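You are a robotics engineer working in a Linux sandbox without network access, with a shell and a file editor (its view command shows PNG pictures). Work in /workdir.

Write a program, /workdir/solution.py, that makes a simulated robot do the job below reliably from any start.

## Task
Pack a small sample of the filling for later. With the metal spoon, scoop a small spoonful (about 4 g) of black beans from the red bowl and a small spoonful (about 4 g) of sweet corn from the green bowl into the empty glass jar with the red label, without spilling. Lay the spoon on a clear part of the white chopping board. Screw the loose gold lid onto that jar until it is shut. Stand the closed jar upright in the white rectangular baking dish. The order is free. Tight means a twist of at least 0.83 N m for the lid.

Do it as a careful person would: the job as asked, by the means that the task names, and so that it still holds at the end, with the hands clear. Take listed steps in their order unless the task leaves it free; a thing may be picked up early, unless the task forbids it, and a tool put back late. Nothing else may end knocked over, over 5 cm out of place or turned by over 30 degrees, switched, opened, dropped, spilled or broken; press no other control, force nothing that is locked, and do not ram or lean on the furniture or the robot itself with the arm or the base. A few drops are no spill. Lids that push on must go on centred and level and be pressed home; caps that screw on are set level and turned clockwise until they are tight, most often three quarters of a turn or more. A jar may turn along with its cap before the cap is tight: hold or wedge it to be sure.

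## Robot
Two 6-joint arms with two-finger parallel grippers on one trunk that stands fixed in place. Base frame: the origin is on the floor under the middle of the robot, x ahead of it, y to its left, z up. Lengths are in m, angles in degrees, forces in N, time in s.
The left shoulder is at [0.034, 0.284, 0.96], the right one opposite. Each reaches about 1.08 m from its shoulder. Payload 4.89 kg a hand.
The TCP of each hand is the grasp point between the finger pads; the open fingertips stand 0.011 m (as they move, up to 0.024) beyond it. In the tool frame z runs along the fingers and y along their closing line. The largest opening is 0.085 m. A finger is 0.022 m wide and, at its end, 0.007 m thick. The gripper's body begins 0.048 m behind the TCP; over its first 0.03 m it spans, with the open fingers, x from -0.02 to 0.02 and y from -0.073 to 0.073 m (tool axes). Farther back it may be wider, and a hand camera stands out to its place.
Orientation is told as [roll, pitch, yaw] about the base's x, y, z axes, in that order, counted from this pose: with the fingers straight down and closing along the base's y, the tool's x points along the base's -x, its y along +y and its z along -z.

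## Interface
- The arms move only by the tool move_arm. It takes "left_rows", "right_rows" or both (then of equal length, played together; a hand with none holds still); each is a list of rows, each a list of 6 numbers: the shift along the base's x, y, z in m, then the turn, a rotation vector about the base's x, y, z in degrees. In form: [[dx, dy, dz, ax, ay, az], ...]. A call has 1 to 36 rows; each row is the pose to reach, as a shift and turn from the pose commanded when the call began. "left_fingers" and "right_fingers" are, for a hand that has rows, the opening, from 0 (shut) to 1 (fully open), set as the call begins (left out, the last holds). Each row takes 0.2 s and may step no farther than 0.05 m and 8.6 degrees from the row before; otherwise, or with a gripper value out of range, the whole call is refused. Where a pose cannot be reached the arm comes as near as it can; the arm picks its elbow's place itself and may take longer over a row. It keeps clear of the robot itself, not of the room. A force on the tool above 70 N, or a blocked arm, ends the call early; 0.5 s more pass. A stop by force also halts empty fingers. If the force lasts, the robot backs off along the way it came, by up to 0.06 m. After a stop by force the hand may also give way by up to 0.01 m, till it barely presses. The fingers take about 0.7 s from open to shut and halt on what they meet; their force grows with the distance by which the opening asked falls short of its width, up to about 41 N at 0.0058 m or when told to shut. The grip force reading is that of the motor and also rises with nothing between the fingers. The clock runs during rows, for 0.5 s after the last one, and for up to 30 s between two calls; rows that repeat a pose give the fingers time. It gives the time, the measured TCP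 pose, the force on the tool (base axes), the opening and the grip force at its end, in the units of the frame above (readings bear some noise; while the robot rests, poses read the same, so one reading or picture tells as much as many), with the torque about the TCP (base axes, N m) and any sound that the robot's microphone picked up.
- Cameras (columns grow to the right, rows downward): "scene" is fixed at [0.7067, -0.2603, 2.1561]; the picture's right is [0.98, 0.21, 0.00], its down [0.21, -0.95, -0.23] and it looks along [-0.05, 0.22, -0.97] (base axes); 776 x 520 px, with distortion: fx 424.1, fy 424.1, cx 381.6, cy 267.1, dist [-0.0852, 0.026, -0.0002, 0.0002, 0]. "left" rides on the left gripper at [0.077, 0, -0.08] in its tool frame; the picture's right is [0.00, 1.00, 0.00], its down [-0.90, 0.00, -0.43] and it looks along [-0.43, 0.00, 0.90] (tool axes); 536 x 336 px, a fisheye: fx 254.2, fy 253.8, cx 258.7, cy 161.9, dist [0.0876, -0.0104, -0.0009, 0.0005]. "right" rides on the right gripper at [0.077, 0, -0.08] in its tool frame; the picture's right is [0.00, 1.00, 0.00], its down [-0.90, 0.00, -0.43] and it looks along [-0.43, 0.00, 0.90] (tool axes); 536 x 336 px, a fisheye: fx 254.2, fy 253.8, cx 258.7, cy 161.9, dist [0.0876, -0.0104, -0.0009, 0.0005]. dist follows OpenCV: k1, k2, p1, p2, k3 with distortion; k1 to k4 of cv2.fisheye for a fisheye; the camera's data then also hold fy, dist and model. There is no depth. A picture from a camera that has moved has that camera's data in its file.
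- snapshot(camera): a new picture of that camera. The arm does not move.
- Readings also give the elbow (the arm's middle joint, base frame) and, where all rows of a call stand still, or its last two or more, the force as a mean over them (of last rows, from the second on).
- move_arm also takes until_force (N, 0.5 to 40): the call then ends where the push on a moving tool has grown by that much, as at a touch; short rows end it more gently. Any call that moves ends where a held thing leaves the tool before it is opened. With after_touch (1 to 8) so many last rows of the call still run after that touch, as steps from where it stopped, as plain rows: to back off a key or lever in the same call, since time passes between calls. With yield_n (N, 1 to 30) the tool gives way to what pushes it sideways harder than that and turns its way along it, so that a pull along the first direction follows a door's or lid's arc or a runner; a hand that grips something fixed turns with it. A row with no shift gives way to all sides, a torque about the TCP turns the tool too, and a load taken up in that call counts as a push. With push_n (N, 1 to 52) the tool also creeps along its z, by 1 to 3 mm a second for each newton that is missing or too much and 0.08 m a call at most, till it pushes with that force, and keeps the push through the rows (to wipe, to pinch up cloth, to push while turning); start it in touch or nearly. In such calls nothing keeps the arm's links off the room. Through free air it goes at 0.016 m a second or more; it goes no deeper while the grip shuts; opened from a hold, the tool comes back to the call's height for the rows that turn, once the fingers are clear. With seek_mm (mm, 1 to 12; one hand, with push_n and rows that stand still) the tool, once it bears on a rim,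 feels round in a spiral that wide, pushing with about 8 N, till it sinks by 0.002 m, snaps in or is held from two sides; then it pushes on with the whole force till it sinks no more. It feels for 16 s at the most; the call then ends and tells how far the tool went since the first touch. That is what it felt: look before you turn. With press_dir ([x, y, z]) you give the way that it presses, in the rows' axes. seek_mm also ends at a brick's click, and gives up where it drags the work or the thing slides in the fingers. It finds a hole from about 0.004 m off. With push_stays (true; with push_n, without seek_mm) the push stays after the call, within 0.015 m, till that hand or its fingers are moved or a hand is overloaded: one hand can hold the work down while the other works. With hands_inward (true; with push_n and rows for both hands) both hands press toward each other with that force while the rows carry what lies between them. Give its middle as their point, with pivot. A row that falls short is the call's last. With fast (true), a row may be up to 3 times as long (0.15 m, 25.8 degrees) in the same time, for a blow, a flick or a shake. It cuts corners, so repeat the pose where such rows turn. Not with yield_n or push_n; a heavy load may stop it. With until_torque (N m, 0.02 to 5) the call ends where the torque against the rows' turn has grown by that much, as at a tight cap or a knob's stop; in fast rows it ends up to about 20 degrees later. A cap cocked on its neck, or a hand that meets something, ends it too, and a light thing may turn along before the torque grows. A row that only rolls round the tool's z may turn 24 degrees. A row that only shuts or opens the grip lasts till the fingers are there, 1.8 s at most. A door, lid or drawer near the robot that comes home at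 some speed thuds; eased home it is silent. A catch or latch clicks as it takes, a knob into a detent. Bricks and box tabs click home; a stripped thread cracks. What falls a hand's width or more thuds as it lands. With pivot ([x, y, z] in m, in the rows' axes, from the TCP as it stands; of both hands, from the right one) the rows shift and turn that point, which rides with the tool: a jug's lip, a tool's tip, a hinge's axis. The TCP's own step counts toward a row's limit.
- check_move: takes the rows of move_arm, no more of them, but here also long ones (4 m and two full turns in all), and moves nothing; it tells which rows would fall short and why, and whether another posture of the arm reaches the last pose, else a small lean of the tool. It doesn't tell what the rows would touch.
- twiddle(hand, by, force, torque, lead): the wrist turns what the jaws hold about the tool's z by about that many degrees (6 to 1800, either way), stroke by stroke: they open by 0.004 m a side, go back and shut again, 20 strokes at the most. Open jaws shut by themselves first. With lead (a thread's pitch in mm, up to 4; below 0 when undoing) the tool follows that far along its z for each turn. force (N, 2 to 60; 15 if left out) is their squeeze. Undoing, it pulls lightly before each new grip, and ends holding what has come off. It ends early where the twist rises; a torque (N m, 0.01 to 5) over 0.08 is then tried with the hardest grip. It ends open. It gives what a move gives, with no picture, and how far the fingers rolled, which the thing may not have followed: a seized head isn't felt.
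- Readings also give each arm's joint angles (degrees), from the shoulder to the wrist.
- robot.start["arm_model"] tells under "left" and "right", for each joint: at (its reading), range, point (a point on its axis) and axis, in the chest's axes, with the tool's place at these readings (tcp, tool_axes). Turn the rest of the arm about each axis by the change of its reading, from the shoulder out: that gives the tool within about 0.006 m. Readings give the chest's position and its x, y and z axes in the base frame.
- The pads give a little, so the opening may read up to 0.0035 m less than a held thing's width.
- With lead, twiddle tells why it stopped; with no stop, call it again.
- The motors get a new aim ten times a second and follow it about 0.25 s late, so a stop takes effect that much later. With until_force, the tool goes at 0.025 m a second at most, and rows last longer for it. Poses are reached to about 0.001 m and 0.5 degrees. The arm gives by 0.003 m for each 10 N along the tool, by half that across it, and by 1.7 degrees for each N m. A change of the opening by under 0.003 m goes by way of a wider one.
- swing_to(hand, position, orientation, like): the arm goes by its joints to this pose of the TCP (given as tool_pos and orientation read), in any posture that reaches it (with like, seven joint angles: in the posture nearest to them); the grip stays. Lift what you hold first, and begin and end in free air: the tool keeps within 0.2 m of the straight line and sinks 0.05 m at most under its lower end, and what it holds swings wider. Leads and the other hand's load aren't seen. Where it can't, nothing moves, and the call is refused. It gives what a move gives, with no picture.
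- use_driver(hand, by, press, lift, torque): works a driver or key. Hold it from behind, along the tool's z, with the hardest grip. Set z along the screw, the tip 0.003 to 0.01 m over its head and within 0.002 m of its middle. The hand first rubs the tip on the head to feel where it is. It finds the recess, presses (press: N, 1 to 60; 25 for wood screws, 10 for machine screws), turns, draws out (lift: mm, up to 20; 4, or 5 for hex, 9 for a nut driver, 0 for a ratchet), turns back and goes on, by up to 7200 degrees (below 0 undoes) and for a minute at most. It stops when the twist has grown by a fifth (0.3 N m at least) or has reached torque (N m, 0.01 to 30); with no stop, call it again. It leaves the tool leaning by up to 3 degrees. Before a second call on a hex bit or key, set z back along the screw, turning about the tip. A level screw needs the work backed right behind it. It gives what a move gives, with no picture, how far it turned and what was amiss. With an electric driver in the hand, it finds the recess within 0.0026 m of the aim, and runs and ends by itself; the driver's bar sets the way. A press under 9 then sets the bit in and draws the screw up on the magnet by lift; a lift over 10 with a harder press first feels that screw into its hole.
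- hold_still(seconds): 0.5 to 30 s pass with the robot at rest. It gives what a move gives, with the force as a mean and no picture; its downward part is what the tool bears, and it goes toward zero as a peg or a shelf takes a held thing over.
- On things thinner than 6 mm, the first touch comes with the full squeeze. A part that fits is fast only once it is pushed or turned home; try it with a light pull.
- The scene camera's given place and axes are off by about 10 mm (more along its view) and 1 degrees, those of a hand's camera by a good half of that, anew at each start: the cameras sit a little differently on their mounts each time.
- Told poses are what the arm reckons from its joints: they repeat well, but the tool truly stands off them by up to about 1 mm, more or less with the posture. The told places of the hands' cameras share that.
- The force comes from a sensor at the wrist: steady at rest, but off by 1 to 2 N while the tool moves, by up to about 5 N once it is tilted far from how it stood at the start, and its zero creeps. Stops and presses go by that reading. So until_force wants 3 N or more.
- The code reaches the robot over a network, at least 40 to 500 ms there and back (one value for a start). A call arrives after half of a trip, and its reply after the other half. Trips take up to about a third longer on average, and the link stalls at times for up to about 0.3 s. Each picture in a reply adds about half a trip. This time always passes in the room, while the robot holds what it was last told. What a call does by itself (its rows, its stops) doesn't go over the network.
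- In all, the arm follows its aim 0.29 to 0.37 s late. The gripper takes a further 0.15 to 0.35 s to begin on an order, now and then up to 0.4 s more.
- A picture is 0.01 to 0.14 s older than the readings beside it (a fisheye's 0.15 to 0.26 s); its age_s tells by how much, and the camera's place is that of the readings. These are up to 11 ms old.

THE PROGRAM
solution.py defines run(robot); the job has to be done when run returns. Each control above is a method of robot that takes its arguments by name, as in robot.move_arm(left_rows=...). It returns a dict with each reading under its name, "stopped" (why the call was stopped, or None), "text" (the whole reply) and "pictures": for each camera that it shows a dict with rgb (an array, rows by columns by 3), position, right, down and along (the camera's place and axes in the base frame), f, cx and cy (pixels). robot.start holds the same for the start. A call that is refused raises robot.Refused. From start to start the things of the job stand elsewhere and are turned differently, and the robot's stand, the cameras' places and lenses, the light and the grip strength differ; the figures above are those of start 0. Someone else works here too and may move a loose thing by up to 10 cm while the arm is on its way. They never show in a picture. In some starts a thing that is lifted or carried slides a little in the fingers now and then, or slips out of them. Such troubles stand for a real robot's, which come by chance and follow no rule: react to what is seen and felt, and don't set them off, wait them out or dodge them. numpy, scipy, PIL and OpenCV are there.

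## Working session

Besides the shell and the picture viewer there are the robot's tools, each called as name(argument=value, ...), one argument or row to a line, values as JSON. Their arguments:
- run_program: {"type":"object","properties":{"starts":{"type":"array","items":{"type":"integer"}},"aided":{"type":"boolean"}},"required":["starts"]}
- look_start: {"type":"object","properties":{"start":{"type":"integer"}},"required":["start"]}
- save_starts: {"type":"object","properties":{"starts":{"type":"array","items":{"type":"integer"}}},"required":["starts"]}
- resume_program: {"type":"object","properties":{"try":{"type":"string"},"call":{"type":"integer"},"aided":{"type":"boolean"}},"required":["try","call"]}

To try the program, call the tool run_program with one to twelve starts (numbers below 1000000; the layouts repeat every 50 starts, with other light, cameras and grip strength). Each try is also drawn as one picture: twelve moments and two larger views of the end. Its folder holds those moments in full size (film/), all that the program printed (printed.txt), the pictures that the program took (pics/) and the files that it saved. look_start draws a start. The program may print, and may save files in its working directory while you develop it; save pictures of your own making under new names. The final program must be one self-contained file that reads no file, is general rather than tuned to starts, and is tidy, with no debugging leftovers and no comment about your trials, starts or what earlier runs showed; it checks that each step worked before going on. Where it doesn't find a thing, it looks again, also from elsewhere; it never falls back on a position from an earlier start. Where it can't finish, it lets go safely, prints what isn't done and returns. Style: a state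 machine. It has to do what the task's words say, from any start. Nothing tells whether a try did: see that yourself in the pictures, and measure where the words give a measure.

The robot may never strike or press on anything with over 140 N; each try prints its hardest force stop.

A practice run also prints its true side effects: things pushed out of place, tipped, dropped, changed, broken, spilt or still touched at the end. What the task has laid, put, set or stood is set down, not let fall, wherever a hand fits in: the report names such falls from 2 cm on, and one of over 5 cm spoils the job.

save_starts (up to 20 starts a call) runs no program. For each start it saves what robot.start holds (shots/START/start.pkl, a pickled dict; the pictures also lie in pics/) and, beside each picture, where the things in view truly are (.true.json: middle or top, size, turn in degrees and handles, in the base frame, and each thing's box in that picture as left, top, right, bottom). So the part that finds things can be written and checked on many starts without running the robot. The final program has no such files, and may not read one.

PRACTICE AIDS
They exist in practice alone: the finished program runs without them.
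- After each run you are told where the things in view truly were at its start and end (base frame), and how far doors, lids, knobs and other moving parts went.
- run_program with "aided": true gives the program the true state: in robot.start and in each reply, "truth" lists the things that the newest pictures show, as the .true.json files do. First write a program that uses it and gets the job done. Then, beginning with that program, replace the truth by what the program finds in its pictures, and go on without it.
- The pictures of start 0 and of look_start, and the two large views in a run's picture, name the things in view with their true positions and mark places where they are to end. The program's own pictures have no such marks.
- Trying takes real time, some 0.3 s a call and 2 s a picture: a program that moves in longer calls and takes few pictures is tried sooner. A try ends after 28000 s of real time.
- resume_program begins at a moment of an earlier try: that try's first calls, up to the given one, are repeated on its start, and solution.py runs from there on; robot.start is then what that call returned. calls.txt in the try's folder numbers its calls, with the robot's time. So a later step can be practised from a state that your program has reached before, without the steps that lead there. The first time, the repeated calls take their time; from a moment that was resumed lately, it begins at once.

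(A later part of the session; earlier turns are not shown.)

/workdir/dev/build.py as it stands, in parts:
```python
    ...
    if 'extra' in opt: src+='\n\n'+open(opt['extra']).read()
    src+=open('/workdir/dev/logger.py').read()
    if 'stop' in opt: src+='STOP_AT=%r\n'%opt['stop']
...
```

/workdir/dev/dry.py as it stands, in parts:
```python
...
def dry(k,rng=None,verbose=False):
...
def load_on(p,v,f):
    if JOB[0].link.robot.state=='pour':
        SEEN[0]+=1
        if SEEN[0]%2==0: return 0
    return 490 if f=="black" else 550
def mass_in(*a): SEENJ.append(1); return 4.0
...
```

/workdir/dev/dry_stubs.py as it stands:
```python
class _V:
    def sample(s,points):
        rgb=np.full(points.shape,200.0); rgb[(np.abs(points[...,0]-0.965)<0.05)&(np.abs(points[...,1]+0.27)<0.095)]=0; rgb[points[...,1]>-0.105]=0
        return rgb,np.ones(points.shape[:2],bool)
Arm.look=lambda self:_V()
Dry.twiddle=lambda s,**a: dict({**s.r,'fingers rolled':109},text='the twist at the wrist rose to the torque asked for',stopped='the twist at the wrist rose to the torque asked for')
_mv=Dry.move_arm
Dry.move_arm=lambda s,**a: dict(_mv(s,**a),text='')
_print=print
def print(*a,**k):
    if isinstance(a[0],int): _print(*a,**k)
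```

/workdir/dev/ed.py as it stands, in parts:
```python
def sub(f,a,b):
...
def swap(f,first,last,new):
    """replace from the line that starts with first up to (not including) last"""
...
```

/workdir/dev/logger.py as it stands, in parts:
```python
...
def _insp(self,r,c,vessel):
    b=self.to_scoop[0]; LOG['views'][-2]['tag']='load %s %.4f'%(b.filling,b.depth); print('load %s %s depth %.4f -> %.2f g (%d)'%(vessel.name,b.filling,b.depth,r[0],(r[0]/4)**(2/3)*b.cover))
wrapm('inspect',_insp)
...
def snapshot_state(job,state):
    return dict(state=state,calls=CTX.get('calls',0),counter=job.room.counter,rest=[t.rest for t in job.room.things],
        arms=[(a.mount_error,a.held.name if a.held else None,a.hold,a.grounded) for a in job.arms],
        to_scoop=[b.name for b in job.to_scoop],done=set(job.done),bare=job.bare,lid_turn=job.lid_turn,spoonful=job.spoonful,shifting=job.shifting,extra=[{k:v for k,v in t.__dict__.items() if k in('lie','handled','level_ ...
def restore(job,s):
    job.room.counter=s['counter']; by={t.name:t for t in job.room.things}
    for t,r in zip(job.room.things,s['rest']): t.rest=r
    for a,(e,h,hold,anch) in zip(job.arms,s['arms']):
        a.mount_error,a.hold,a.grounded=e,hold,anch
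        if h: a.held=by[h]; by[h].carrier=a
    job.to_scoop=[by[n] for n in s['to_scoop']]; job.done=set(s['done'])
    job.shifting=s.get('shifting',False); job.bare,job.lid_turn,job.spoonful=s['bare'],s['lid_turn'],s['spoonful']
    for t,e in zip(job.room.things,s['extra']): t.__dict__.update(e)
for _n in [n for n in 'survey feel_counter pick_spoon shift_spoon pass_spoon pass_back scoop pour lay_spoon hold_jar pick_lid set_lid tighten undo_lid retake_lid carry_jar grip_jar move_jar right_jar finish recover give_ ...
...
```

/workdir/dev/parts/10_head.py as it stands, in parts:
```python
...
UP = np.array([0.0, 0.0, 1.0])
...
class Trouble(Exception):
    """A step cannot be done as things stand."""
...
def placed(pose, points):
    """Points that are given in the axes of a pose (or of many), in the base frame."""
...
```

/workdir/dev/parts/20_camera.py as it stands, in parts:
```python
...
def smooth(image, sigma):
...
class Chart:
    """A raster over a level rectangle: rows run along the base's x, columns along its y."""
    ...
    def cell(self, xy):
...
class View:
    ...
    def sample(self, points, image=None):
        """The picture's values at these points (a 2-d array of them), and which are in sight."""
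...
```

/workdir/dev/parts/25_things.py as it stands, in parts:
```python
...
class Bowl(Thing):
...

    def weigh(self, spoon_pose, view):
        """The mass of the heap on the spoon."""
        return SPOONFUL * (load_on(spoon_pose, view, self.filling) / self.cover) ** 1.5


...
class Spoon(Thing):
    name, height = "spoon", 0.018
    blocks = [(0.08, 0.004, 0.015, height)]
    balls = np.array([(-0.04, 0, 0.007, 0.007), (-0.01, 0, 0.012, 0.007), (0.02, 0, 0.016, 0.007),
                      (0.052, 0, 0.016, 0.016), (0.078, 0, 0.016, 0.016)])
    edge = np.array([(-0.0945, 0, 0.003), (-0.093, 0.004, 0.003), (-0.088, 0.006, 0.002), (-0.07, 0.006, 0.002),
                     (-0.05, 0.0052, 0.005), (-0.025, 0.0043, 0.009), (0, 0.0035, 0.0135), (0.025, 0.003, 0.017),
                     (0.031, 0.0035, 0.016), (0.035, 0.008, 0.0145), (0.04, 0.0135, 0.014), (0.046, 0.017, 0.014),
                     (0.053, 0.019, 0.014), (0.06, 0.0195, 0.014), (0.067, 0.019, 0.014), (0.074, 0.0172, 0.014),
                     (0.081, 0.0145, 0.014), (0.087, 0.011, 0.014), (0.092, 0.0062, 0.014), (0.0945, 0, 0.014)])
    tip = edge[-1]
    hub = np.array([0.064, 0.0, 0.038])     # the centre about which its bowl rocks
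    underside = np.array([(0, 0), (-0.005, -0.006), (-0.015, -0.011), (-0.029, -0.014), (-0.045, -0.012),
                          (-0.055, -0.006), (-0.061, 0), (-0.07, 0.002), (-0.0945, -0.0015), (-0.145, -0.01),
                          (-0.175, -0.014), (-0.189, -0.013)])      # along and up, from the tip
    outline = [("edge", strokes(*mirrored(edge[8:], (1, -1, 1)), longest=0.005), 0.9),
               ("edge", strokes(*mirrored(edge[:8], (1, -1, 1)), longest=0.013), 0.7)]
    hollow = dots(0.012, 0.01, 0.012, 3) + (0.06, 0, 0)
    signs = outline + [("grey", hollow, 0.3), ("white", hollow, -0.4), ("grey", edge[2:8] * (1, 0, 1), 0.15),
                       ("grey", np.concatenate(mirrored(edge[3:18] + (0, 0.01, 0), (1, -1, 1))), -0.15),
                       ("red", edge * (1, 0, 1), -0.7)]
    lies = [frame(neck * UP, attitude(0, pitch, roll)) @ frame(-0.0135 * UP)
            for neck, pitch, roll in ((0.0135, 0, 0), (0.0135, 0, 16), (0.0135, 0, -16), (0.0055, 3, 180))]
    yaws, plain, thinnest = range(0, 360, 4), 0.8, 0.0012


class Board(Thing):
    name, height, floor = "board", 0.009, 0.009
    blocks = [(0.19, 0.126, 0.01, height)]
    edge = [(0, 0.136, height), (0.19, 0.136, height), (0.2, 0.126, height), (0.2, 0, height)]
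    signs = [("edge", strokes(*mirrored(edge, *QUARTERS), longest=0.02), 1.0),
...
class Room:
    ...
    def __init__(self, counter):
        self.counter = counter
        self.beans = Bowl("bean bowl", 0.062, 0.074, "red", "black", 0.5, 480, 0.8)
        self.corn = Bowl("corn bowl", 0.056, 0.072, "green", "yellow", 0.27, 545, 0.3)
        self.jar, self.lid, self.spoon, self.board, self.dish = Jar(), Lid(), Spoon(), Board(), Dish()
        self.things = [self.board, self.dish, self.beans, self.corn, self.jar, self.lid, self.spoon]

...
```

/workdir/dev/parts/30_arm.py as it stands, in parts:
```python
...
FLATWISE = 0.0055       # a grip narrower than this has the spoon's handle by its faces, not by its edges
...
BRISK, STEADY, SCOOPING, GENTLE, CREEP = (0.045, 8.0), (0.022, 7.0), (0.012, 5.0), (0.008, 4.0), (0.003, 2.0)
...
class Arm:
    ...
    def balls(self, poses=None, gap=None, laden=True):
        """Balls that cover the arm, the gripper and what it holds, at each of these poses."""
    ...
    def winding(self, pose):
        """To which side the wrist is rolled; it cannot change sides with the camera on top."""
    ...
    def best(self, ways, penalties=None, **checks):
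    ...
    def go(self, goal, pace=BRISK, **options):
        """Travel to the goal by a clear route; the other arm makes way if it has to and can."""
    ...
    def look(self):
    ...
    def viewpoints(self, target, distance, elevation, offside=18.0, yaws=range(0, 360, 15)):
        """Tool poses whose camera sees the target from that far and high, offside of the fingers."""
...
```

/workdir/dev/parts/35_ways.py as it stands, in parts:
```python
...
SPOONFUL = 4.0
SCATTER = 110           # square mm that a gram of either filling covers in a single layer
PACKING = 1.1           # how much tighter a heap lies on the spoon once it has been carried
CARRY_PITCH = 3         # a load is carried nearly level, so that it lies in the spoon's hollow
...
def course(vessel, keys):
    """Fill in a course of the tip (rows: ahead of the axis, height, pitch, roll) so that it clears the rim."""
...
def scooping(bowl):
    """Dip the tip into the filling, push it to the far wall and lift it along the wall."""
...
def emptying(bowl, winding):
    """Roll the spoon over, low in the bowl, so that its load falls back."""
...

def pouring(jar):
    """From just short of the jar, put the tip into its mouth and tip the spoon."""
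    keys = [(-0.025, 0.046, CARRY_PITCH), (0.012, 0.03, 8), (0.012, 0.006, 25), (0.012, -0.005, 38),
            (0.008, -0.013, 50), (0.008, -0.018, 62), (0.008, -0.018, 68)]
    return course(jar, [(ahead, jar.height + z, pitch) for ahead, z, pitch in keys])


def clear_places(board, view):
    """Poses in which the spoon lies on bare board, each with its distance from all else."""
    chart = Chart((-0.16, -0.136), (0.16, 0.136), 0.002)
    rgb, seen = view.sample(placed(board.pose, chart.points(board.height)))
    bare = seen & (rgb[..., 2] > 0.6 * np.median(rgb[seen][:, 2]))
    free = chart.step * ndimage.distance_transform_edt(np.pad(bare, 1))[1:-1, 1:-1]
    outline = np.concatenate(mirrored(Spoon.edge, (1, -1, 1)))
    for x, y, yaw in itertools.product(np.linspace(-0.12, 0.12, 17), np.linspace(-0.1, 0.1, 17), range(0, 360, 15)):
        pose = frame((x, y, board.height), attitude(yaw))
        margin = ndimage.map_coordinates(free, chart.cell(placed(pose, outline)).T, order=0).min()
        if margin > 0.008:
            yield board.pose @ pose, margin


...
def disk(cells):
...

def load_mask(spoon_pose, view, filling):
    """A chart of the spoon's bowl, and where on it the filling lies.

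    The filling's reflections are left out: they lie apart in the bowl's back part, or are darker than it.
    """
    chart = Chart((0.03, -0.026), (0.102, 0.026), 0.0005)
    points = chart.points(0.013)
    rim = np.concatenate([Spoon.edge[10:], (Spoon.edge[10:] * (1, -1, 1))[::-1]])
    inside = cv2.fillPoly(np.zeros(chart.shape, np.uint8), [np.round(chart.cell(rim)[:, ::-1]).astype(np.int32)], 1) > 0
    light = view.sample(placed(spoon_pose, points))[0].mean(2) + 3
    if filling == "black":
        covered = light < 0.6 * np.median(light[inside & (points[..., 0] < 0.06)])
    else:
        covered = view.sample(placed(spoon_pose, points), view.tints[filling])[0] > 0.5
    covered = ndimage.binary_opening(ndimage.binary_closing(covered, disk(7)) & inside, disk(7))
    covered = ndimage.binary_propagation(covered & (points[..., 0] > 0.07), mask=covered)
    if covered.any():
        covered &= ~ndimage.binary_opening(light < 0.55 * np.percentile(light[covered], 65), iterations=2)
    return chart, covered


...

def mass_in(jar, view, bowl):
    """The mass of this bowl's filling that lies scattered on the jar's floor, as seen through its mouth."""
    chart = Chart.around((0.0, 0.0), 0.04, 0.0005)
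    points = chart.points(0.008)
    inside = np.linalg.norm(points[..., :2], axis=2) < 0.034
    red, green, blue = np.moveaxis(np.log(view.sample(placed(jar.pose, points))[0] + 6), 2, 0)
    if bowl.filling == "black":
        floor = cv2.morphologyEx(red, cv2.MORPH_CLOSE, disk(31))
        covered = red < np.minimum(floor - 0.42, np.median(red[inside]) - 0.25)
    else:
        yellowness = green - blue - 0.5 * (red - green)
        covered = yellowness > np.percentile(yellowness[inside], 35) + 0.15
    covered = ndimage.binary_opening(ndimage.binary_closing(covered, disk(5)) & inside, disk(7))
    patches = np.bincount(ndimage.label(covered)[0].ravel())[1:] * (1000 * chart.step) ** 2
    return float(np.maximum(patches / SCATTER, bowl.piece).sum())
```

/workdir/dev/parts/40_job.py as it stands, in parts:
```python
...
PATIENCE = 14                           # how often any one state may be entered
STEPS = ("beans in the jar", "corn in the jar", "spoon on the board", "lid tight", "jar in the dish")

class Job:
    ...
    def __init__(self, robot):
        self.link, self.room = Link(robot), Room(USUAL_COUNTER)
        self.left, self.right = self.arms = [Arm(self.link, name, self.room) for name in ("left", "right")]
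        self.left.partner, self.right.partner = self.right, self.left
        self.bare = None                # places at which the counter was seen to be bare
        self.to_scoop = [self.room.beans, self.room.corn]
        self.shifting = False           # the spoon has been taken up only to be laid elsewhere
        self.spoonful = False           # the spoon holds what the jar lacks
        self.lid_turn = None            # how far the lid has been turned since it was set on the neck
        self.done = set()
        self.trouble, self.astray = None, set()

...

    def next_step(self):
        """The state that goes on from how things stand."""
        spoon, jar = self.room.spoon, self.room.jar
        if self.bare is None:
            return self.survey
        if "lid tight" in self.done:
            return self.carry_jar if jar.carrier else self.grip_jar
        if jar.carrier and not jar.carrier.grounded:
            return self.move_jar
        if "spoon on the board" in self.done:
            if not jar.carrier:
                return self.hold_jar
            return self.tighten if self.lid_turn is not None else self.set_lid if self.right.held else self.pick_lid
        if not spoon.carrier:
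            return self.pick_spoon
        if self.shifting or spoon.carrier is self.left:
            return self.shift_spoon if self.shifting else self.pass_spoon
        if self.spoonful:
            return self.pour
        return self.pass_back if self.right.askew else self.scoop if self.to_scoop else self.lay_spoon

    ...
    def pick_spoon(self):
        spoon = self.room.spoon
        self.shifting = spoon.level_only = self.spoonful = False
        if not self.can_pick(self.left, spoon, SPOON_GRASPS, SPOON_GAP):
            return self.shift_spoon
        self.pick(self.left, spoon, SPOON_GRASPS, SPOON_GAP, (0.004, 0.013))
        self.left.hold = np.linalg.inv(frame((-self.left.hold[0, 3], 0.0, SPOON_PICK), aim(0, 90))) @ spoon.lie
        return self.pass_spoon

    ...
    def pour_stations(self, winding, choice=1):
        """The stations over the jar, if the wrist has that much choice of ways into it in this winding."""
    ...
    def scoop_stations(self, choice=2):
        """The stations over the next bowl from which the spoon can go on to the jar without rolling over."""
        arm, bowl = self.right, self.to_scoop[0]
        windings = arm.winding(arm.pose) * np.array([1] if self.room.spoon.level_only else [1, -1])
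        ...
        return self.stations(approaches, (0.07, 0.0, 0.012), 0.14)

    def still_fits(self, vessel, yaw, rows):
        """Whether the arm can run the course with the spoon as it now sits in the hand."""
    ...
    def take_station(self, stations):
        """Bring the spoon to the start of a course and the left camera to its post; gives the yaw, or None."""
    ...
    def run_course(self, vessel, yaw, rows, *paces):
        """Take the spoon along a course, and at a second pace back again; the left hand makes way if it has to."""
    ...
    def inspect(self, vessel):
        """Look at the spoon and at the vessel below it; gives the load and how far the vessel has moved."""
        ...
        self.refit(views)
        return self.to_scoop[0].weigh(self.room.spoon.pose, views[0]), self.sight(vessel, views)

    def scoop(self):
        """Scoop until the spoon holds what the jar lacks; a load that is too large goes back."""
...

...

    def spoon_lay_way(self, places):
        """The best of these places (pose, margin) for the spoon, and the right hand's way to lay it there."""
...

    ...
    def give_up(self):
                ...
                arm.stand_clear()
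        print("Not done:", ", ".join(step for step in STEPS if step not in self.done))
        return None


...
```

```bash
cd /workdir; cat dev/parts/30_arm.py
```

```text
# ---------------------------------------------------------------- arms

UPPER_ARM, FOREARM, WRIST_OFFSET, WRIST_LINK, HAND_LENGTH = 0.425, 0.392, 0.134, 0.1, 0.2421
JOINT_RANGES = np.array([(-75, 165), (-48, 107), (17, 160), (-61, 268), (14, 143), (-173, 173)])
WIDEST_GAP = 0.085
CAMERA = np.array([0.077, 0.0, -0.08])
PAD_MIDDLE = 0.011
FLATWISE = 0.0055       # a grip narrower than this has the spoon's handle by its faces, not by its edges
JAR_LEG = 0.045         # how far the jar is carried between two readings of the grip

# Where a hand waits: ahead of its shoulder, outward of it, over the counter.
RESTS = [(0.33, 0.06, 0.33), (0.36, 0.24, 0.33), (0.5, 0.24, 0.38)]

# Paces: how far the tool may go and turn in one row.
BRISK, STEADY, SCOOPING, GENTLE, CREEP = (0.045, 8.0), (0.022, 7.0), (0.012, 5.0), (0.008, 4.0), (0.003, 2.0)


def fingertip(gap):
    """How far the fingertips stand beyond the TCP."""
    return float(np.interp(gap, [0.03, 0.05, 0.064, 0.075, WIDEST_GAP], [0.024, 0.022, 0.0195, 0.016, 0.011]))


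def gripper_balls(gap):
    """Balls (x, y, z, radius in the tool's axes) that cover the gripper and its camera."""
    tip, side = fingertip(gap), gap / 2
    finger = [(0, side + 0.006, tip - 0.01, 0.011), (0, side + 0.007, tip - 0.028, 0.012),
              (0, 0.009 + 0.57 * gap, tip - 0.054, 0.019), (0, 0.043 + 0.15 * gap, -0.07, 0.021)]
    middle = [(0, 0, -0.076, 0.03), (0, 0, -0.112, 0.04), (0, 0, -0.15, 0.04), (0, 0, -0.195, 0.042),
              (0.082, 0, -0.098, 0.022), (0.055, 0, -0.115, 0.016), (-0.04, 0, -0.1, 0.028)]
    return np.array(finger + [(x, -y, z, radius) for x, y, z, radius in finger] + middle)


def balls_at(poses, balls):
    centres = placed(poses, balls[:, :3])
    return np.concatenate([centres, np.broadcast_to(balls[:, 3:], centres.shape[:-1] + (1,))], -1)


def gaps_between(balls, others):
    """For each set of balls, its least distance from the other balls."""
    offsets = balls[..., :, None, :3] - others[:, :3]
    return (np.linalg.norm(offsets, axis=-1) - balls[..., :, None, 3] - others[:, 3]).min(axis=(-1, -2))


class Link:
    """The line to the robot: makes the calls and keeps the newest readings."""

    def __init__(self, robot):
        self.robot, self.readings, self.moved = robot, robot.start, False

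    def call(self, control, **arguments):
        try:
            reply = getattr(self.robot, control)(**arguments)
        except self.robot.Refused as refusal:
            raise Trouble(f"{control} was refused: {refusal}") from refusal
        self.readings = {**self.readings, **reply}
        self.moved = control != "snapshot" and (self.moved or control != "check_move")
        return reply

    def settle(self):
        """Pictures are older than the readings beside them: let the arm come to rest first."""
        if self.moved:
            time.sleep(0.6)


class Arm:
    """One arm: its readings, its kinematics and its moves."""

    def __init__(self, link, name, room):
        self.link, self.name, self.room = link, name, room
        self.side = 1 if name == "left" else -1
        start = link.robot.start
        self.base = np.array(start["chest position"]) + start["arm_model"][name]["point"][0]
        self.partner = None
        self.mount_error = np.zeros(6)
        self.held, self.hold = None, None
        self.grounded = False           # what it holds stands firm and may be let go
        self.aimed = self.pose          # where it was last sent
        self.shunned = []               # such aims at the times when something went wrong

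    def reading(self, what):
        return np.array(self.link.readings[f"{self.name}_{what}"], float)

    @property
    def pose(self):
        turned = Rotation.from_euler("xyz", self.reading("orientation"), degrees=True)
        return frame(self.reading("tool_pos"), turned.as_matrix() @ FINGERS_DOWN)

    @property
    def gap(self):
        return float(self.reading("finger_gap"))

    @property
    def sagging(self):
        return self.held is self.room.jar and self.gap < Jar.girth

    @property
    def spoon_roll(self):
        """How far the held spoon has rolled about its handle, from lying square between the pads."""
        return float(np.degrees(np.arctan2(self.hold[1, 2], -self.hold[1, 1])))

    @property
    def drift(self):
        """How far the spoon has turned between the pads since its handle was gripped."""
        return strides([self.hold, np.linalg.inv(SPOON_GRIP)])[1][0]

    @property
    def askew(self):
        return self.gap < FLATWISE or self.drift > 14

    @property
    def cramped(self):
        return self.clearance([self.pose], beside=self.partner.balls()[0])[0] < 0.025

    def take(self, thing):
        """Note that the thing now rides in this hand."""
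        if thing.carrier:
            thing.carrier.part_with_held()
        pose = thing.rest @ thing.lie
        if len(thing.yaws) == 1:
            pose = frame(spot(pose), attitude(bearing(self.pose[:3, 1]) - 90))
        self.held, self.hold = thing, np.linalg.inv(self.pose) @ pose
        thing.carrier, thing.handled = self, True

    def part_with_held(self):
        thing = self.held
        thing.rest, thing.lie, thing.carrier = thing.pose, frame(), None
        self.held, self.hold, self.grounded = None, None, False

    def carrying(self, thing_poses):
        """The tool's poses that bring the held thing to these."""
        return np.asarray(thing_poses) @ np.linalg.inv(self.hold)

    # -- planning

    def posture(self, poses):
        """Joint angles for these poses of the tool, and balls that cover the arm's links."""
        along, camera_side = poses[:, :3, 2], poses[:, :3, 0]
        wrist = spot(poses) - HAND_LENGTH * along
        offset = wrist - self.base
        span = np.maximum(np.hypot(offset[:, 0], offset[:, 1]), WRIST_OFFSET)
        pan = np.arctan2(offset[:, 1], offset[:, 0]) + self.side * np.arcsin(WRIST_OFFSET / span)
        ahead = np.column_stack([np.cos(pan), np.sin(pan), 0 * pan])
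        inward = self.side * np.cross(ahead, UP)
        link = self.side * np.cross(inward, along)
        link /= np.linalg.norm(link, axis=1, keepdims=True) + 1e-9
        knuckle = wrist - WRIST_LINK * link
        forearm_end = knuckle - WRIST_OFFSET * inward
        out, high = ((forearm_end - self.base) * ahead).sum(1), forearm_end[:, 2] - self.base[2]
        bend = np.arccos(np.clip((out ** 2 + high ** 2 - UPPER_ARM ** 2 - FOREARM ** 2)
                                 / (2 * UPPER_ARM * FOREARM), -1, 1))
        lean = np.arctan2(out, high) - np.arctan2(FOREARM * np.sin(bend), UPPER_ARM + FOREARM * np.cos(bend))
        nod = lean + bend + np.arctan2(link[:, 2], (link * ahead).sum(1))
        swivel = np.arccos(np.clip((along * inward).sum(1), -1, 1))
        roll = np.arctan2(self.side * (np.cross(link, camera_side) * along).sum(1), -(link * camera_side).sum(1))
        joints = np.degrees(np.column_stack([-self.side * pan, lean, bend, nod, swivel, roll]))
        joints[:, 3] = (joints[:, 3] + 76.5) % 360 - 76.5
        elbow = self.base + UPPER_ARM * (np.sin(lean)[:, None] * ahead + np.cos(lean)[:, None] * UP)
        tubes = [(wrist + 0.015 * link, knuckle - 0.015 * link, 4, 0.045),
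                 (knuckle, forearm_end - 0.015 * inward, 4, 0.048), (forearm_end, elbow, 8, 0.05),
                 (elbow, elbow + 0.15 * inward, 3, 0.095),
                 (elbow + 0.138 * inward, self.base + 0.138 * inward, 6, 0.08),
                 (self.base + 0.06 * inward, self.base + 0 * inward, 2, 0.075)]
        balls = [np.column_stack([a + share * (b - a), np.full(len(a), radius)])
                 for a, b, count, radius in tubes for share in np.linspace(0, 1, count)]
        return joints, np.stack(balls, 1)

    def reached(self, joints):
        """The tool's poses at these joint angles."""
        pan, lean, bend, nod, swivel, roll = np.radians(joints).T[..., None]
        ahead = np.hstack([np.cos(pan), -self.side * np.sin(pan), 0 * pan])
        inward = self.side * np.cross(ahead, UP)
        upper, fore, link = (np.sin(angle) * ahead + np.cos(angle) * UP
                             for angle in (lean, lean + bend, np.pi / 2 + lean + bend - nod))
        along = np.cos(swivel) * inward + np.sin(swivel) * self.side * np.cross(link, inward)
        camera_side = np.sin(roll) * self.side * np.cross(along, link) - np.cos(roll) * link
        wrist = self.base + UPPER_ARM * upper + FOREARM * fore + WRIST_OFFSET * inward + WRIST_LINK * link
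        axes = np.stack([camera_side, np.cross(along, camera_side), along], -1)
        return np.array([frame(*pose) for pose in zip(wrist + HAND_LENGTH * along, axes)])

    def balls(self, poses=None, gap=None, laden=True):
        """Balls that cover the arm, the gripper and what it holds, at each of these poses."""
        poses = self.pose[None] if poses is None else np.asarray(poses)
        parts = [self.posture(poses)[1], balls_at(poses, gripper_balls(self.gap if gap is None else gap))]
        if laden and self.held:
            parts.append(balls_at(poses @ self.hold, self.held.balls))
        return np.concatenate(parts, 1)

    def fixed_beside(self):
        """The other arm's balls, if it holds something and so does not make way."""
        return self.partner.balls()[0] if self.partner.held else None

    def clearance(self, poses, gap=None, laden=True, ignore=(), beside=None):
        """For each pose: the clearance from the room and from the balls beside it, if any."""
        balls = self.balls(poses, gap, laden)
        clearance = self.room.clearance(balls, ignore)
        return clearance if beside is None else np.minimum(clearance, gaps_between(balls, beside) - 0.01)

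    def leeway(self, poses, **checks):
        """The clearance, shrunk near the end of a joint's range, and negative beyond that."""
        joints = self.posture(np.asarray(poses))[0]
        slack = np.minimum(joints - JOINT_RANGES[:, 0], JOINT_RANGES[:, 1] - joints).min(1)
        return np.minimum(self.clearance(poses, **checks), 0.01 + np.minimum(0.002 * slack, 0.015 * slack))

    def continuous(self, poses):
        return np.abs(np.diff(self.posture(np.asarray(poses))[0], axis=0)).max(initial=0) < 90

    def winding(self, pose):
        """To which side the wrist is rolled; it cannot change sides with the camera on top."""
        return np.sign(self.posture(pose[None])[0][0, 5])

    def effort(self, pose):
        """The farthest that a joint has to turn on the way to this pose."""
        return float(np.ptp(self.posture(np.array([self.pose, pose]))[0], axis=0).max())

    def mishaps(self, way):
        """How often something has gone wrong at a pose of this way."""
        offsets = [np.linalg.inv(pose) @ np.asarray(way) for pose in self.shunned]
        return sum(((np.linalg.norm(spot(offset), axis=1) < 0.02) & (np.einsum("nii->n", offset) > 3.93)).any()
                   for offset in offsets)

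    def ranked(self, ways, penalties=None, need=0.004, **checks):
        """Indices of the usable ways (lists of poses), those with most leeway for least effort first."""
        scores = {}
        for k, way in enumerate(ways):
            room = self.leeway(way, **checks).min()
            if room >= need and self.continuous(way):
                costs = 3e-5 * self.effort(way[0]) + 0.015 * self.mishaps(way) + (penalties[k] if penalties else 0.0)
                scores[k] = min(room, 0.03) - costs
        return sorted(scores, key=scores.get, reverse=True)

    def usable(self, ways, penalties=None, **checks):
        return [ways[k] for k in self.ranked(ways, penalties, **checks)]

    def best(self, ways, penalties=None, **checks):
        for way in self.usable(ways, penalties, **checks):
            return way
        raise OutOfReach(f"the {self.name} hand finds no pose with room enough")

    def route(self, goal, beside=None):
        """The shortest roomy way to the goal, over or round what stands between; None if there is none."""
        start = self.pose
        turn = goal[:3, :3] @ start[:3, :3].T
        twist = np.degrees(np.arctan2(turn[1, 0] - turn[0, 1], turn[0, 0] + turn[1, 1]))
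        shares = np.linspace(0, 1, 25)
        arch = np.minimum(1, 4 * np.minimum(shares, 1 - shares))[:, None]
        bulges = [(0, 0, 0), (-0.12, 0, 0), (-0.06, 0.2 * self.side, 0), (0.1, 0, 0.05)]
        low, high = sorted((start[2, 3], goal[2, 3]))
        levels = [high, *(low + lift for lift in (0.0, 0.03, 0.06, 0.1, 0.15, 0.22))]

        def climbed(pose, level, slant):
            return shifted(pose, max(0.0, level - pose[2, 3]) * (UP + slant * heading(bearing(self.base - spot(pose)))))

        upright = self.held and self.held.level_only
        windings = [(twist, 0), (twist - np.copysign(360, twist), 0)] + [(twist, 360), (twist, -360)] * (not upright)
        ways = []
        for level, slant in itertools.product(levels, (0.0, 0.7)):
            first, last = climbed(start, level, slant), climbed(goal, level, slant)
            by_joints = np.linspace(*self.posture(np.array([first, last]))[0], len(shares))
            middles = [] if upright else [self.reached(by_joints)]
            for yaw, roll in windings:
                middle = between([first, frame(spot(last), attitude(-yaw) @ last[:3, :3])], [0, 1], shares)
                yawed, rolled = (Rotation.from_rotvec(np.outer(shares, UP * angle), degrees=True).as_matrix()
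                                 for angle in (yaw, roll))
                middle[:, :3, :3] = yawed @ middle[:, :3, :3] @ rolled
                middles.append(middle)
            for middle, bulge in itertools.product(middles, bulges):
                ways.append(np.array([start, *map(shifted, middle, arch * bulge), goal]))
        at_start, at_goal = self.leeway([start, goal], beside=beside) - 0.003
        at_ends, squeeze = max(min(at_start, at_goal), -0.02), max(-0.02 - at_start, 0.0)
        best_way, best_room = None, min(0.004, at_ends)
        for way in sorted(ways, key=lambda way: paced(way, 0.03, 8.0)[-1]):
            if self.leeway(way[2::4], beside=beside).min() + squeeze < best_room:
                continue
            fine = subdivided(way)
            rooms = self.leeway(fine, beside=beside) + squeeze * ramp(np.arange(len(fine)), 12, 2)
            room = rooms.min() if self.continuous(fine) else -1.0
            if room >= min(0.015, at_ends):
                return way
            if room > best_room:
                best_way, best_room = way, room
        return best_way

    # -- moving

    def rows(self, poses):
        """The arguments of a call that goes through these poses."""
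        turns = Rotation.from_matrix(poses[:, :3, :3] @ self.pose[:3, :3].T).as_rotvec(degrees=True)
        return {f"{self.name}_rows": np.hstack([spot(poses) - spot(self.pose), turns]).tolist()}

    def would_reach(self, poses):
        """Ask the robot whether it can go through these poses."""
        return f"{self.name} hand would fall short" not in self.link.call("check_move", **self.rows(poses))

    def send(self, poses, gap=None, **options):
        """One call through these poses; tells why it was stopped, if it was."""
        sagged = self.sagging
        if gap is not None:
            options[f"{self.name}_fingers"] = float(gap / WIDEST_GAP)
        stopped = self.link.call("move_arm", **self.rows(poses), **options)["stopped"]
        if self.held and self.gap < self.held.thinnest:
            thing = self.held
            self.part_with_held()
            raise Lost(thing, f"has left the {self.name} hand")
        if self.sagging and not sagged:
            raise Trouble(f"the jar has slid down in the {self.name} hand")
        return stopped

    def follow(self, way, pace=BRISK, **options):
        """Go through the poses, easing in and out; tells whether a touch or a twist ended the move."""
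        way, self.aimed = np.concatenate([[self.pose], way]), way[-1]
        marks = paced(way, *pace)
        calls = max(marks[-1] / 31, strides(way)[0].sum() / JAR_LEG if self.held is self.room.jar else 0.0)
        legs = np.linspace(0, marks[-1], int(np.ceil(calls)) + 1)
        for begin, end in zip(legs, legs[1:]):
            rows = np.arange(int(np.ceil(end - begin)) + 2)
            speeds = np.minimum(1, np.minimum(rows + 1, len(rows) - rows) / 3)
            speeds = speeds if speeds.sum() >= end - begin else np.ones(len(rows))
            poses = between(way, marks, begin + (end - begin) * np.cumsum(speeds) / speeds.sum())
            stopped = self.send(poses, **options)
            if stopped and "asked" in stopped:
                return True
            if stopped:
                raise Trouble(f"the {self.name} arm was stopped: {stopped}")
            if np.linalg.norm(spot(self.pose) - spot(poses[-1])) > 0.009:
                self.shunned.append(poses[-1])
                raise OutOfReach(f"the {self.name} arm fell short of its goal")
        return False

    def go(self, goal, pace=BRISK, **options):
        """Travel to the goal by a clear route; the other arm makes way if it has to and can."""
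        beside, way = self.partner.balls()[0], None
        if self.partner.held or self.clearance([goal], beside=beside)[0] >= min(0.01, self.clearance([goal])[0]):
            way = self.route(goal, beside)
        if way is None and not self.partner.held and (wanted := self.route(goal)) is not None:
            self.partner.rest(self.balls(wanted[::4]).reshape(-1, 4))
            way = self.route(goal, self.partner.balls()[0])
        if way is None:
            raise OutOfReach(f"the {self.name} hand finds no clear route")
        self.follow(way, pace, **options)

    def go_to_any(self, goals, pace=BRISK):
        """Travel to the first of these goals that has a clear route; tells which one that is."""
        for k, goal in enumerate(itertools.islice(goals, 24)):
            with contextlib.suppress(OutOfReach):
                self.go(goal, pace)
                return k
        raise OutOfReach(f"the {self.name} hand finds no place that it can get to")

    def rest(self, beside=None):
        """Withdraw to the arm's own side, clear of these balls, keeping what it holds level."""
        tilts = [self.pose[:3, :3]] + [FINGERS_DOWN] * (not self.held)
        for (x, y, height), tilt in itertools.product(RESTS, tilts):
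            place = at_height(self.base + (x, y * self.side, 0.0), self.room.counter + height)
            ways = [[frame(place, attitude(yaw) @ tilt)] for yaw in range(-180, 180, 15)]
            for k in self.ranked(ways, need=0.012, beside=beside)[:2]:
                if (way := self.route(ways[k][0], self.partner.balls()[0])) is not None:
                    return self.follow(way, STEADY if self.held else BRISK)
        raise OutOfReach(f"the {self.name} hand finds no place to wait at")

    def grip(self, gap):
        """Set the fingers and wait for them."""
        self.send(self.pose[None], gap)

    def let_go(self, gap, distance):
        """Open the fingers and draw the hand back that far."""
        if self.held:
            self.part_with_held()
        self.grip(min(gap, WIDEST_GAP))
        self.follow([drawn_back(self.pose, distance)], STEADY)

    def stand_clear(self):
        """Let go and draw back, if the hand is close to something."""
        if self.held or self.cramped:
            self.let_go(self.gap + 0.03, 0.075)

    def look(self):
        self.link.settle()
        picture = self.link.call("snapshot", camera=self.name)["pictures"][self.name]
        robot_balls = np.concatenate([arm.balls(laden=False)[0] for arm in (self, self.partner)])
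        return View(picture, self.name, self.mount_error, robot_balls)

    def viewpoints(self, target, distance, elevation, offside=18.0, yaws=range(0, 360, 15)):
        """Tool poses whose camera sees the target from that far and high, offside of the fingers."""
        poses = []
        for yaw in yaws:
            axes = aim(yaw, elevation - offside)
            poses.append(frame(target - distance * attitude(yaw, elevation)[:, 0] - axes @ CAMERA, axes))
        return poses
```

```bash
cd /workdir; cp -r dev/parts dev/parts_037; cat > /tmp/e1.py <<'EOF'
exec(open('/workdir/dev/ed.py').read())
T,W,J='25_things.py','35_ways.py','40_job.py'
sub(T,'''    def weigh(self, spoon_pose, view):
        """The mass of the heap on the spoon."""
        return SPOONFUL * (load_on(spoon_pose, view, self.filling) / self.cover) ** 1.5
''','''    @property
    def served(self):
        return self.given > SPOONFUL - 0.8

    def weigh(self, spoon_pose, view):
        """The mass of the heap on the spoon."""
        return SPOONFUL * (load_on(spoon_pose, view, self.filling) / self.cover) ** 1.3
''')
sub(T,'''    yaws, plain, thinnest = range(0, 360, 4), 0.8, 0.0012
''','''    yaws, plain, thinnest = range(0, 360, 4), 0.8, 0.0012
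    laden_from = None       # the bowl of which it may hold something

    @property
    def level_only(self):
        return self.laden_from is not None
''')
sub(T,'"black", 0.5, 480, 0.8)','"black", 0.5, 460, 0.8)')
sub(W,'''SCATTER = 110 ''','''CRUMB = 0.07            # a spoon that seems to hold less than this is empty
SCATTER = 110 ''')
sub(W,'PACKING = 1.1           #','PACKING = 1.12          #')
swap(W,'def pouring(jar):','def clear_places','''def pouring(jar, steepest=68):
    """From just short of the jar, put the tip into its mouth and tip the spoon."""
    keys = [(-0.025, 0.046, CARRY_PITCH), (0.012, 0.03, 8), (0.012, 0.006, 25), (0.012, -0.005, 38),
            (0.008, -0.013, 50), (0.008, -0.018, 62), (0.008 - 0.0002 * (steepest - 68), -0.018, steepest)]
    return course(jar, [(ahead, jar.height + z, pitch) for ahead, z, pitch in keys])


''')
swap(W,'def load_mask(','def mass_in','''def opened(mask, cells):
    return ndimage.binary_opening(mask, disk(cells))


def beans_on(rgb, inside, back):
    """Beans are darker and more purple than the back of the spoon's bowl; their reflections are darker still."""
    shade = np.log(smooth(rgb, 1.5) + 6)
    shade -= np.median(shade[inside & back], axis=0)
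    light, purple = shade.mean(2), shade @ (0.33, -1.0, 0.67)
    covered = opened(ndimage.binary_closing((purple > 0.045) & (light < -0.25), disk(9)) & inside, 9)
    return covered & ~ndimage.binary_dilation(opened(light < -1.45, 9), disk(9))


def corn_on(rgb, yellow, inside, front):
    """Corn lies in the front of the spoon's bowl; its reflections lie apart, or are darker than it."""
    light = rgb.mean(2) + 3
    covered = opened(ndimage.binary_closing(yellow > 0.5, disk(7)) & inside, 7)
    covered = ndimage.binary_propagation(covered & front, mask=covered)
    if covered.any():
        covered &= ~ndimage.binary_opening(light < 0.55 * np.percentile(light[covered], 65), iterations=2)
    return covered


def load_on(spoon_pose, view, filling):
    """The area of the spoon's bowl that the filling covers, in square mm."""
    chart = Chart((0.03, -0.026), (0.102, 0.026), 0.0005)
    rim = np.concatenate([Spoon.edge[10:], (Spoon.edge[10:] * (1, -1, 1))[::-1]])
    inside = cv2.fillPoly(np.zeros(chart.shape, np.uint8), [np.round(chart.cell(rim)[:, ::-1]).astype(np.int32)], 1) > 0
    along, points = chart.points(0.013)[..., 0], placed(spoon_pose, chart.points(0.013))
    rgb = view.sample(points)[0]
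    if filling == "black":
        covered = beans_on(rgb, inside, along < 0.06)
    else:
        covered = corn_on(rgb, view.sample(points, view.tints[filling])[0], inside, along > 0.07)
    return float(covered.sum() * (1000 * chart.step) ** 2)


''')
sub(W,'covered = ndimage.binary_opening(ndimage.binary_closing(covered, disk(5)) & inside, disk(7))','covered = opened(ndimage.binary_closing(covered, disk(5)) & inside, 7)')
sub(J,'''        self.to_scoop = [self.room.beans, self.room.corn]
''','')
sub(J,'''    def next_step(self):
''','''    @property
    def bowl(self):
        """The bowl that the spoon has to do with now; None once it is empty and both fillings are in the jar."""
        wanted = (bowl for bowl in (self.room.beans, self.room.corn) if not bowl.served)
        return self.room.spoon.laden_from or next(wanted, None)

    def next_step(self):
''')
sub(J,'self.scoop if self.to_scoop else','self.scoop if self.bowl else')
sub(J,'self.shifting = spoon.level_only = self.spoonful = False','self.shifting, self.spoonful, spoon.laden_from = False, False, None')
sub(J,'arm, bowl = self.right, self.to_scoop[0]','arm, bowl = self.right, self.bowl')
sub(J,'return self.to_scoop[0].weigh(','return self.bowl.weigh(')
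swap(J,'    def scoop(self):','    def spoon_lay_way','''    def put_back(self, bowl, yaw):
        self.run_course(bowl, yaw, emptying(bowl, self.right.winding(self.right.pose)), STEADY)
        self.room.spoon.laden_from = None

    def scoop(self):
        """Scoop until the spoon holds what the jar lacks; what is not wanted goes back into the bowl."""
        bowl, spoon, arm = self.bowl, self.room.spoon, self.right
        yaw = self.take_station(self.scoop_stations())
        if yaw is None:
            self.spoonful = spoon.level_only
            return self.pour if self.spoonful else self.pass_back if arm.drift > 5 else self.move_jar
        _, moved = self.inspect(bowl)
        for attempt in range(10):
            if moved > 0.015 or arm.askew or not self.still_fits(bowl, yaw, scooping(bowl)):
                return self.next_step()
            if bowl.served:
                self.put_back(bowl, yaw)
                return self.next_step()
            spoon.laden_from = bowl
            self.run_course(bowl, yaw, scooping(bowl), SCOOPING)
            load, moved = self.inspect(bowl)
            excess = bowl.given + load - SPOONFUL
            if load > 2 * CRUMB and -0.8 - 0.15 * attempt < excess < 0.5 + 0.04 * attempt and arm.gap > FLATWISE:
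                self.spoonful = True
                return self.pour
            bowl.depth = float(np.clip(bowl.depth - 0.0007 * np.clip(excess, -4, 4), -0.004, 0.016))
            if (excess > 0 or arm.askew) and moved < 0.015 and arm.gap > FLATWISE:
                self.put_back(bowl, yaw)
        raise Trouble(f"no spoonful of the right size comes out of the {bowl.name}")

    def pour(self):
        """Tip the spoon into the jar's mouth, once more and steeper if it is not empty then."""
        bowl, jar, spoon, arm = self.bowl, self.room.jar, self.room.spoon, self.right
        yaw = self.take_station(self.pour_stations(arm.winding(arm.pose)))
        if yaw is None:
            return self.move_jar
        load, moved = self.inspect(jar)
        if moved > 0.015 or not self.still_fits(jar, yaw, pouring(jar)):
            return self.pour
        steeper = (pouring(jar, pitch) for pitch in (88, 80, 72) if self.still_fits(jar, yaw, pouring(jar, pitch)))
        for rows in itertools.chain([pouring(jar)], itertools.islice(steeper, 1)):
            self.run_course(jar, yaw, rows, GENTLE, STEADY)
            left_over, moved = self.inspect(jar)
            if left_over < CRUMB or moved > 0.015:
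                break
        self.spoonful, spoon.laden_from = False, None if left_over < CRUMB or bowl.served else bowl
        self.reckon(bowl, PACKING * max(load - left_over, 0.0))
        return self.next_step()

    def reckon(self, bowl, poured):
        """Judge how much of a filling is in the jar, from what has left the spoon and from a look inside."""
        jar = self.room.jar
        bowl.given = bowl.poured = bowl.poured + poured
        ways = [[pose] for distance, offside in ((0.13, 22), (0.15, 10))
                for pose in self.left.viewpoints(jar.place + jar.height * UP, distance, 90, offside)]
        with contextlib.suppress(OutOfReach):
            self.left.go(self.left.best(ways, need=0.01, beside=self.right.balls()[0])[0])
            seen = np.clip(mass_in(jar, self.left.look(), bowl), bowl.poured / 2, 2 * bowl.poured)
            bowl.given += bowl.trust * (seen - bowl.poured)

''')
sub(J,'''        print("Not done:", ", ".join(step for step in STEPS if step not in self.done))
''','''        undone = [f"a spoonful from the {bowl.name}" for bowl in (self.room.beans, self.room.corn) if not bowl.served]
        print("Not done:", ", ".join(undone + [step for step in LAST_STEPS if step not in self.done]))
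''')
sub(J,'STEPS = ("beans in the jar", "corn in the jar", "spoon on the board", "lid tight", "jar in the dish")','LAST_STEPS = ("spoon on the board", "lid tight", "jar in the dish")')
EOF
python3 /tmp/e1.py; grep -n "def smooth" -A4 dev/parts/20_camera.py; grep -n "def sample" -A14 dev/parts/20_camera.py; grep -n "load_mask" dev/*.py | cut -c1-120; cat dev/dryall.sh dev/fuzz.sh; grep -n "to_scoop\|level_only\|\.done" dev/fuzz*.py dev/dry_stubs.py dev/off.py dev/build.py 2>/dev/null | cut -c1-200
```

```text
3:def smooth(image, sigma):
4-    return cv2.GaussianBlur(np.asarray(image, np.float32), (0, 0), sigma)
5-
6-
7-def ramp(values, zero, one):
111:    def sample(self, points, image=None):
112-        """The picture's values at these points (a 2-d array of them), and which are in sight."""
113-        where = self.pixels(points).astype(np.float32)
114-        image = self.rgb if image is None else image
115-        values = cv2.remap(image, where, None, cv2.INTER_LINEAR, borderMode=cv2.BORDER_REPLICATE)
116-        free = cv2.remap(self.free_depth, where, None, cv2.INTER_NEAREST)
117-        return values.astype(np.float32), np.linalg.norm(points - self.origin, axis=-1) < free
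118-
119-    def sees(self, points):
120-        """The share of these points that are in sight."""
121-        return float(self.sample(np.reshape(points, (1, -1, 3)))[1].mean())
122-
123-
124-def fine_pattern(view, points):
125-    """The counter's grain as this view shows it at the charted points, and where it is sharp."""
dev/fallback_030.py:1201:def load_mask(spoon_pose, view, filling):
dev/fallback_030.py:1218:    chart, covered = load_mask(spoon_pose, view, filling)
dev/loads.py:8:            P=v.log['spoon']; f=v.tag.split()[1]; ch,m=load_mask(P,v,f); im=v.sample(placed(P,ch.points(0
cd /workdir; (python3 dev/dry.py 0 1 2 3 4 5 6 7 8 9 > /tmp/o1 2>&1 &  python3 dev/dry.py 10 11 12 13 14 15 16 17 18 19 > /tmp/o2 2>&1; wait); cat /tmp/o1 /tmp/o2
cd /workdir; export OMP_NUM_THREADS=1 OPENBLAS_NUM_THREADS=1
python3 dev/fuzz.py range $1 $2 2 > /tmp/f1 2>&1 & python3 dev/fuzz.py range $(($1+1)) $2 2 > /tmp/f2 2>&1; wait
cat /tmp/f1 /tmp/f2 > /tmp/f; echo ok $(grep -c " ok " /tmp/f) shift $(grep -c shift_spoon /tmp/f) movejar $(grep -c move_jar /tmp/f) noinjar $(grep " ok " /tmp/f | grep -vc "injar 2") slowest $(grep -o "slow [0-9]*" /tmp/f | sort -k2 -n | tail -1); grep -v " ok " /tmp/f | sort -k3 | cut -c1-250
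```

```bash
cd /workdir; python3 - <<'EOF'
import re
p='dev/logger.py'; s=open(p).read()
s=s.replace("b=self.to_scoop[0];","b=self.bowl;").replace("(r[0]/4)**(2/3)*b.cover","(r[0]/4)**(1/1.3)*b.cover")
s=s.replace("to_scoop=[b.name for b in job.to_scoop],","laden=job.room.spoon.laden_from and job.room.spoon.laden_from.name,").replace("'lie','handled','level_only',","'lie','handled',")
s=s.replace("job.to_scoop=[by[n] for n in s['to_scoop']];","job.room.spoon.laden_from=by.get(s.get('laden'));")
s=s.replace("t.__dict__.update(e)","t.__dict__.update({k:v for k,v in e.items() if k!='level_only'})")
open(p,'w').write(s)
p='dev/dry.py'; s=open(p).read(); s=s.replace('490 if f=="black" else 550','460 if f=="black" else 545'); open(p,'w').write(s)
EOF
cat dev/loads.py; python3 dev/build.py; sh dev/dryall.sh | cut -c1-220; awk 'length>120' dev/parts/*.py
```

```text
import sys; sys.path.insert(0,'/workdir/dev')
exec(open('/workdir/dev/off.py').read())
ims=[]
for d in sys.argv[1:]:
    vs,log=loadrun(d)
    for v in vs:
        if v.hand=='left' and v.tag.startswith('load') and 'spoon' in v.log:
            P=v.log['spoon']; f=v.tag.split()[1]; ch,m=load_mask(P,v,f); im=v.sample(placed(P,ch.points(0.013)))[0].astype(np.uint8)
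            im=cv2.resize(im,None,fx=1.5,fy=1.5); cs,_=cv2.findContours(cv2.resize(m.astype(np.uint8),None,fx=1.5,fy=1.5),cv2.RETR_LIST,cv2.CHAIN_APPROX_NONE); cv2.drawContours(im,cs,-1,(0,255,255),1)
            cv2.putText(im,'%s %.0f %d'%(d.split('start')[1],1000*float(v.tag.split()[2]),m.sum()/4),(2,14),0,0.5,(0,255,0),1); ims.append(im)
        if v.hand=='left' and v.tag=='in jar':
            ims.append(plane(v,spot(v.log['belief']['jar'])+0.008*UP,(1,0,0),(0,-1,0),158,218,0.00048))
save(tile(ims,10))
0 survey 116 | pick_spoo 25 | pass_spoo 51 | scoop 67 | pour 65 | scoop 46 | pour 90 | lay_spoon 86 | hold_jar 36 | pick_lid 26 | set_lid 79 | tighten 45 | grip_jar 68 | carry_jar 135 injar 2
1 survey 116 | pick_spoo 39 | pass_spoo 61 | scoop 60 | pour 64 | scoop 46 | pour 92 | lay_spoon 90 | hold_jar 34 | pick_lid 26 | set_lid 81 | tighten 46 | grip_jar 65 | carry_jar 140 injar 2
2 survey 117 | pick_spoo 53 | pass_spoo 82 | scoop 62 | pour 72 | scoop 46 | pour 86 | lay_spoon 84 | hold_jar 34 | pick_lid 26 | set_lid 79 | tighten 48 | grip_jar 65 | carry_jar 128 injar 2
3 survey 118 | pick_spoo 57 | pass_spoo 80 | scoop 77 | pour 64 | scoop 47 | pour 71 | lay_spoon 84 | hold_jar 33 | pick_lid 25 | set_lid 79 | tighten 48 | grip_jar 66 | carry_jar 155 injar 2
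4 survey 117 | pick_spoo 28 | pass_spoo 52 | scoop 80 | pour 65 | scoop 46 | pour 74 | lay_spoon 79 | hold_jar 41 | pick_lid 26 | set_lid 80 | tighten 46 | grip_jar 56 | carry_jar 131 injar 2
5 survey 117 | pick_spoo 26 | pass_spoo 50 | scoop 63 | pour 74 | scoop 46 | pour 90 | lay_spoon 82 | hold_jar 33 | pick_lid 25 | set_lid 79 | tighten 48 | grip_jar 63 | carry_jar 119 injar 2
6 survey 115 | pick_spoo 42 | pass_spoo 65 | scoop 63 | pour 62 | scoop 48 | pour 71 | lay_spoon 88 | hold_jar 33 | pick_lid 26 | set_lid 79 | tighten 51 | grip_jar 67 | carry_jar 159 injar 2
7 survey 114 | pick_spoo 31 | pass_spoo 53 | scoop 69 | pour 75 | scoop 54 | pour 67 | lay_spoon 88 | hold_jar 35 | pick_lid 32 | set_lid 70 | tighten 42 | grip_jar 69 | carry_jar 151 injar 2
8 survey 113 | pick_spoo 25 | pass_spoo 46 | scoop 129 | pour 91 | scoop 104 | pour 103 | lay_spoon 110 | hold_jar 34 | pick_lid 27 | set_lid 79 | tighten 46 | grip_jar 69 | carry_jar 150 injar 2
9 survey 116 | pick_spoo 43 | pass_spoo 66 | scoop 69 | pour 63 | scoop 47 | pour 85 | lay_spoon 86 | hold_jar 37 | pick_lid 27 | set_lid 78 | tighten 49 | grip_jar 66 | carry_jar 145 injar 2
10 survey 113 | pick_spoo 57 | pass_spoo 81 | scoop 69 | pour 68 | scoop 47 | pour 77 | lay_spoon 89 | hold_jar 0 | move_jar 103(3s) | hold_jar 34 | pick_lid 28 | set_lid 79 | tighten 49 | grip_jar 64 | carry_jar 130 inj
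11 survey 115 | pick_spoo 26 | pass_spoo 46 | scoop 61 | pour 66 | scoop 45 | pour 88 | lay_spoon 86 | hold_jar 34 | pick_lid 26 | set_lid 79 | tighten 48 | grip_jar 64 | carry_jar 155 injar 2
12 survey 116 | pick_spoo 46 | pass_spoo 68 | scoop 67 | pour 75 | scoop 44 | pour 72 | lay_spoon 82 | hold_jar 35 | pick_lid 25 | set_lid 78 | tighten 45 | grip_jar 65 | carry_jar 125 injar 2
13 survey 120 | pick_spoo 26 | pass_spoo 48 | scoop 70 | pour 67 | scoop 54 | pour 74 | lay_spoon 89 | hold_jar 35 | pick_lid 26 | set_lid 79 | tighten 46 | grip_jar 63 | carry_jar 132 injar 2
14 survey 112 | pick_spoo 29 | pass_spoo 51 | scoop 63 | pour 77 | scoop 45 | pour 98 | lay_spoon 88 | hold_jar 36 | pick_lid 28 | set_lid 87 | tighten 44 | grip_jar 67 | carry_jar 144 injar 2
15 survey 117 | pick_spoo 27 | pass_spoo 48 | scoop 67 | pour 69 | scoop 46 | pour 87 | lay_spoon 83 | hold_jar 36 | pick_lid 26 | set_lid 78 | tighten 48 | grip_jar 65 | carry_jar 150 injar 2
16 survey 115 | pick_spoo 43 | pass_spoo 66 | scoop 63 | pour 76 | scoop 47 | pour 77 | lay_spoon 87 | hold_jar 35 | pick_lid 26 | set_lid 79 | tighten 46 | grip_jar 62 | carry_jar 124 injar 2
17 survey 117 | pick_spoo 46 | pass_spoo 69 | scoop 64 | pour 76 | scoop 54 | pour 64 | lay_spoon 81 | hold_jar 43 | pick_lid 26 | set_lid 87 | tighten 42 | grip_jar 59 | carry_jar 141 injar 2
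18 survey 117 | pick_spoo 41 | pass_spoo 63 | scoop 65 | pour 72 | scoop 46 | pour 89 | lay_spoon 78 | hold_jar 34 | pick_lid 26 | set_lid 79 | tighten 48 | grip_jar 63 | carry_jar 126 injar 2
19 survey 118 | pick_spoo 24 | pass_spoo 46 | scoop 66 | pour 61 | scoop 45 | pour 91 | lay_spoon 86 | hold_jar 0 | move_jar 105(3s) | hold_jar 35 | pick_lid 28 | set_lid 81 | tighten 48 | grip_jar 56 | carry_jar 129 inj
```

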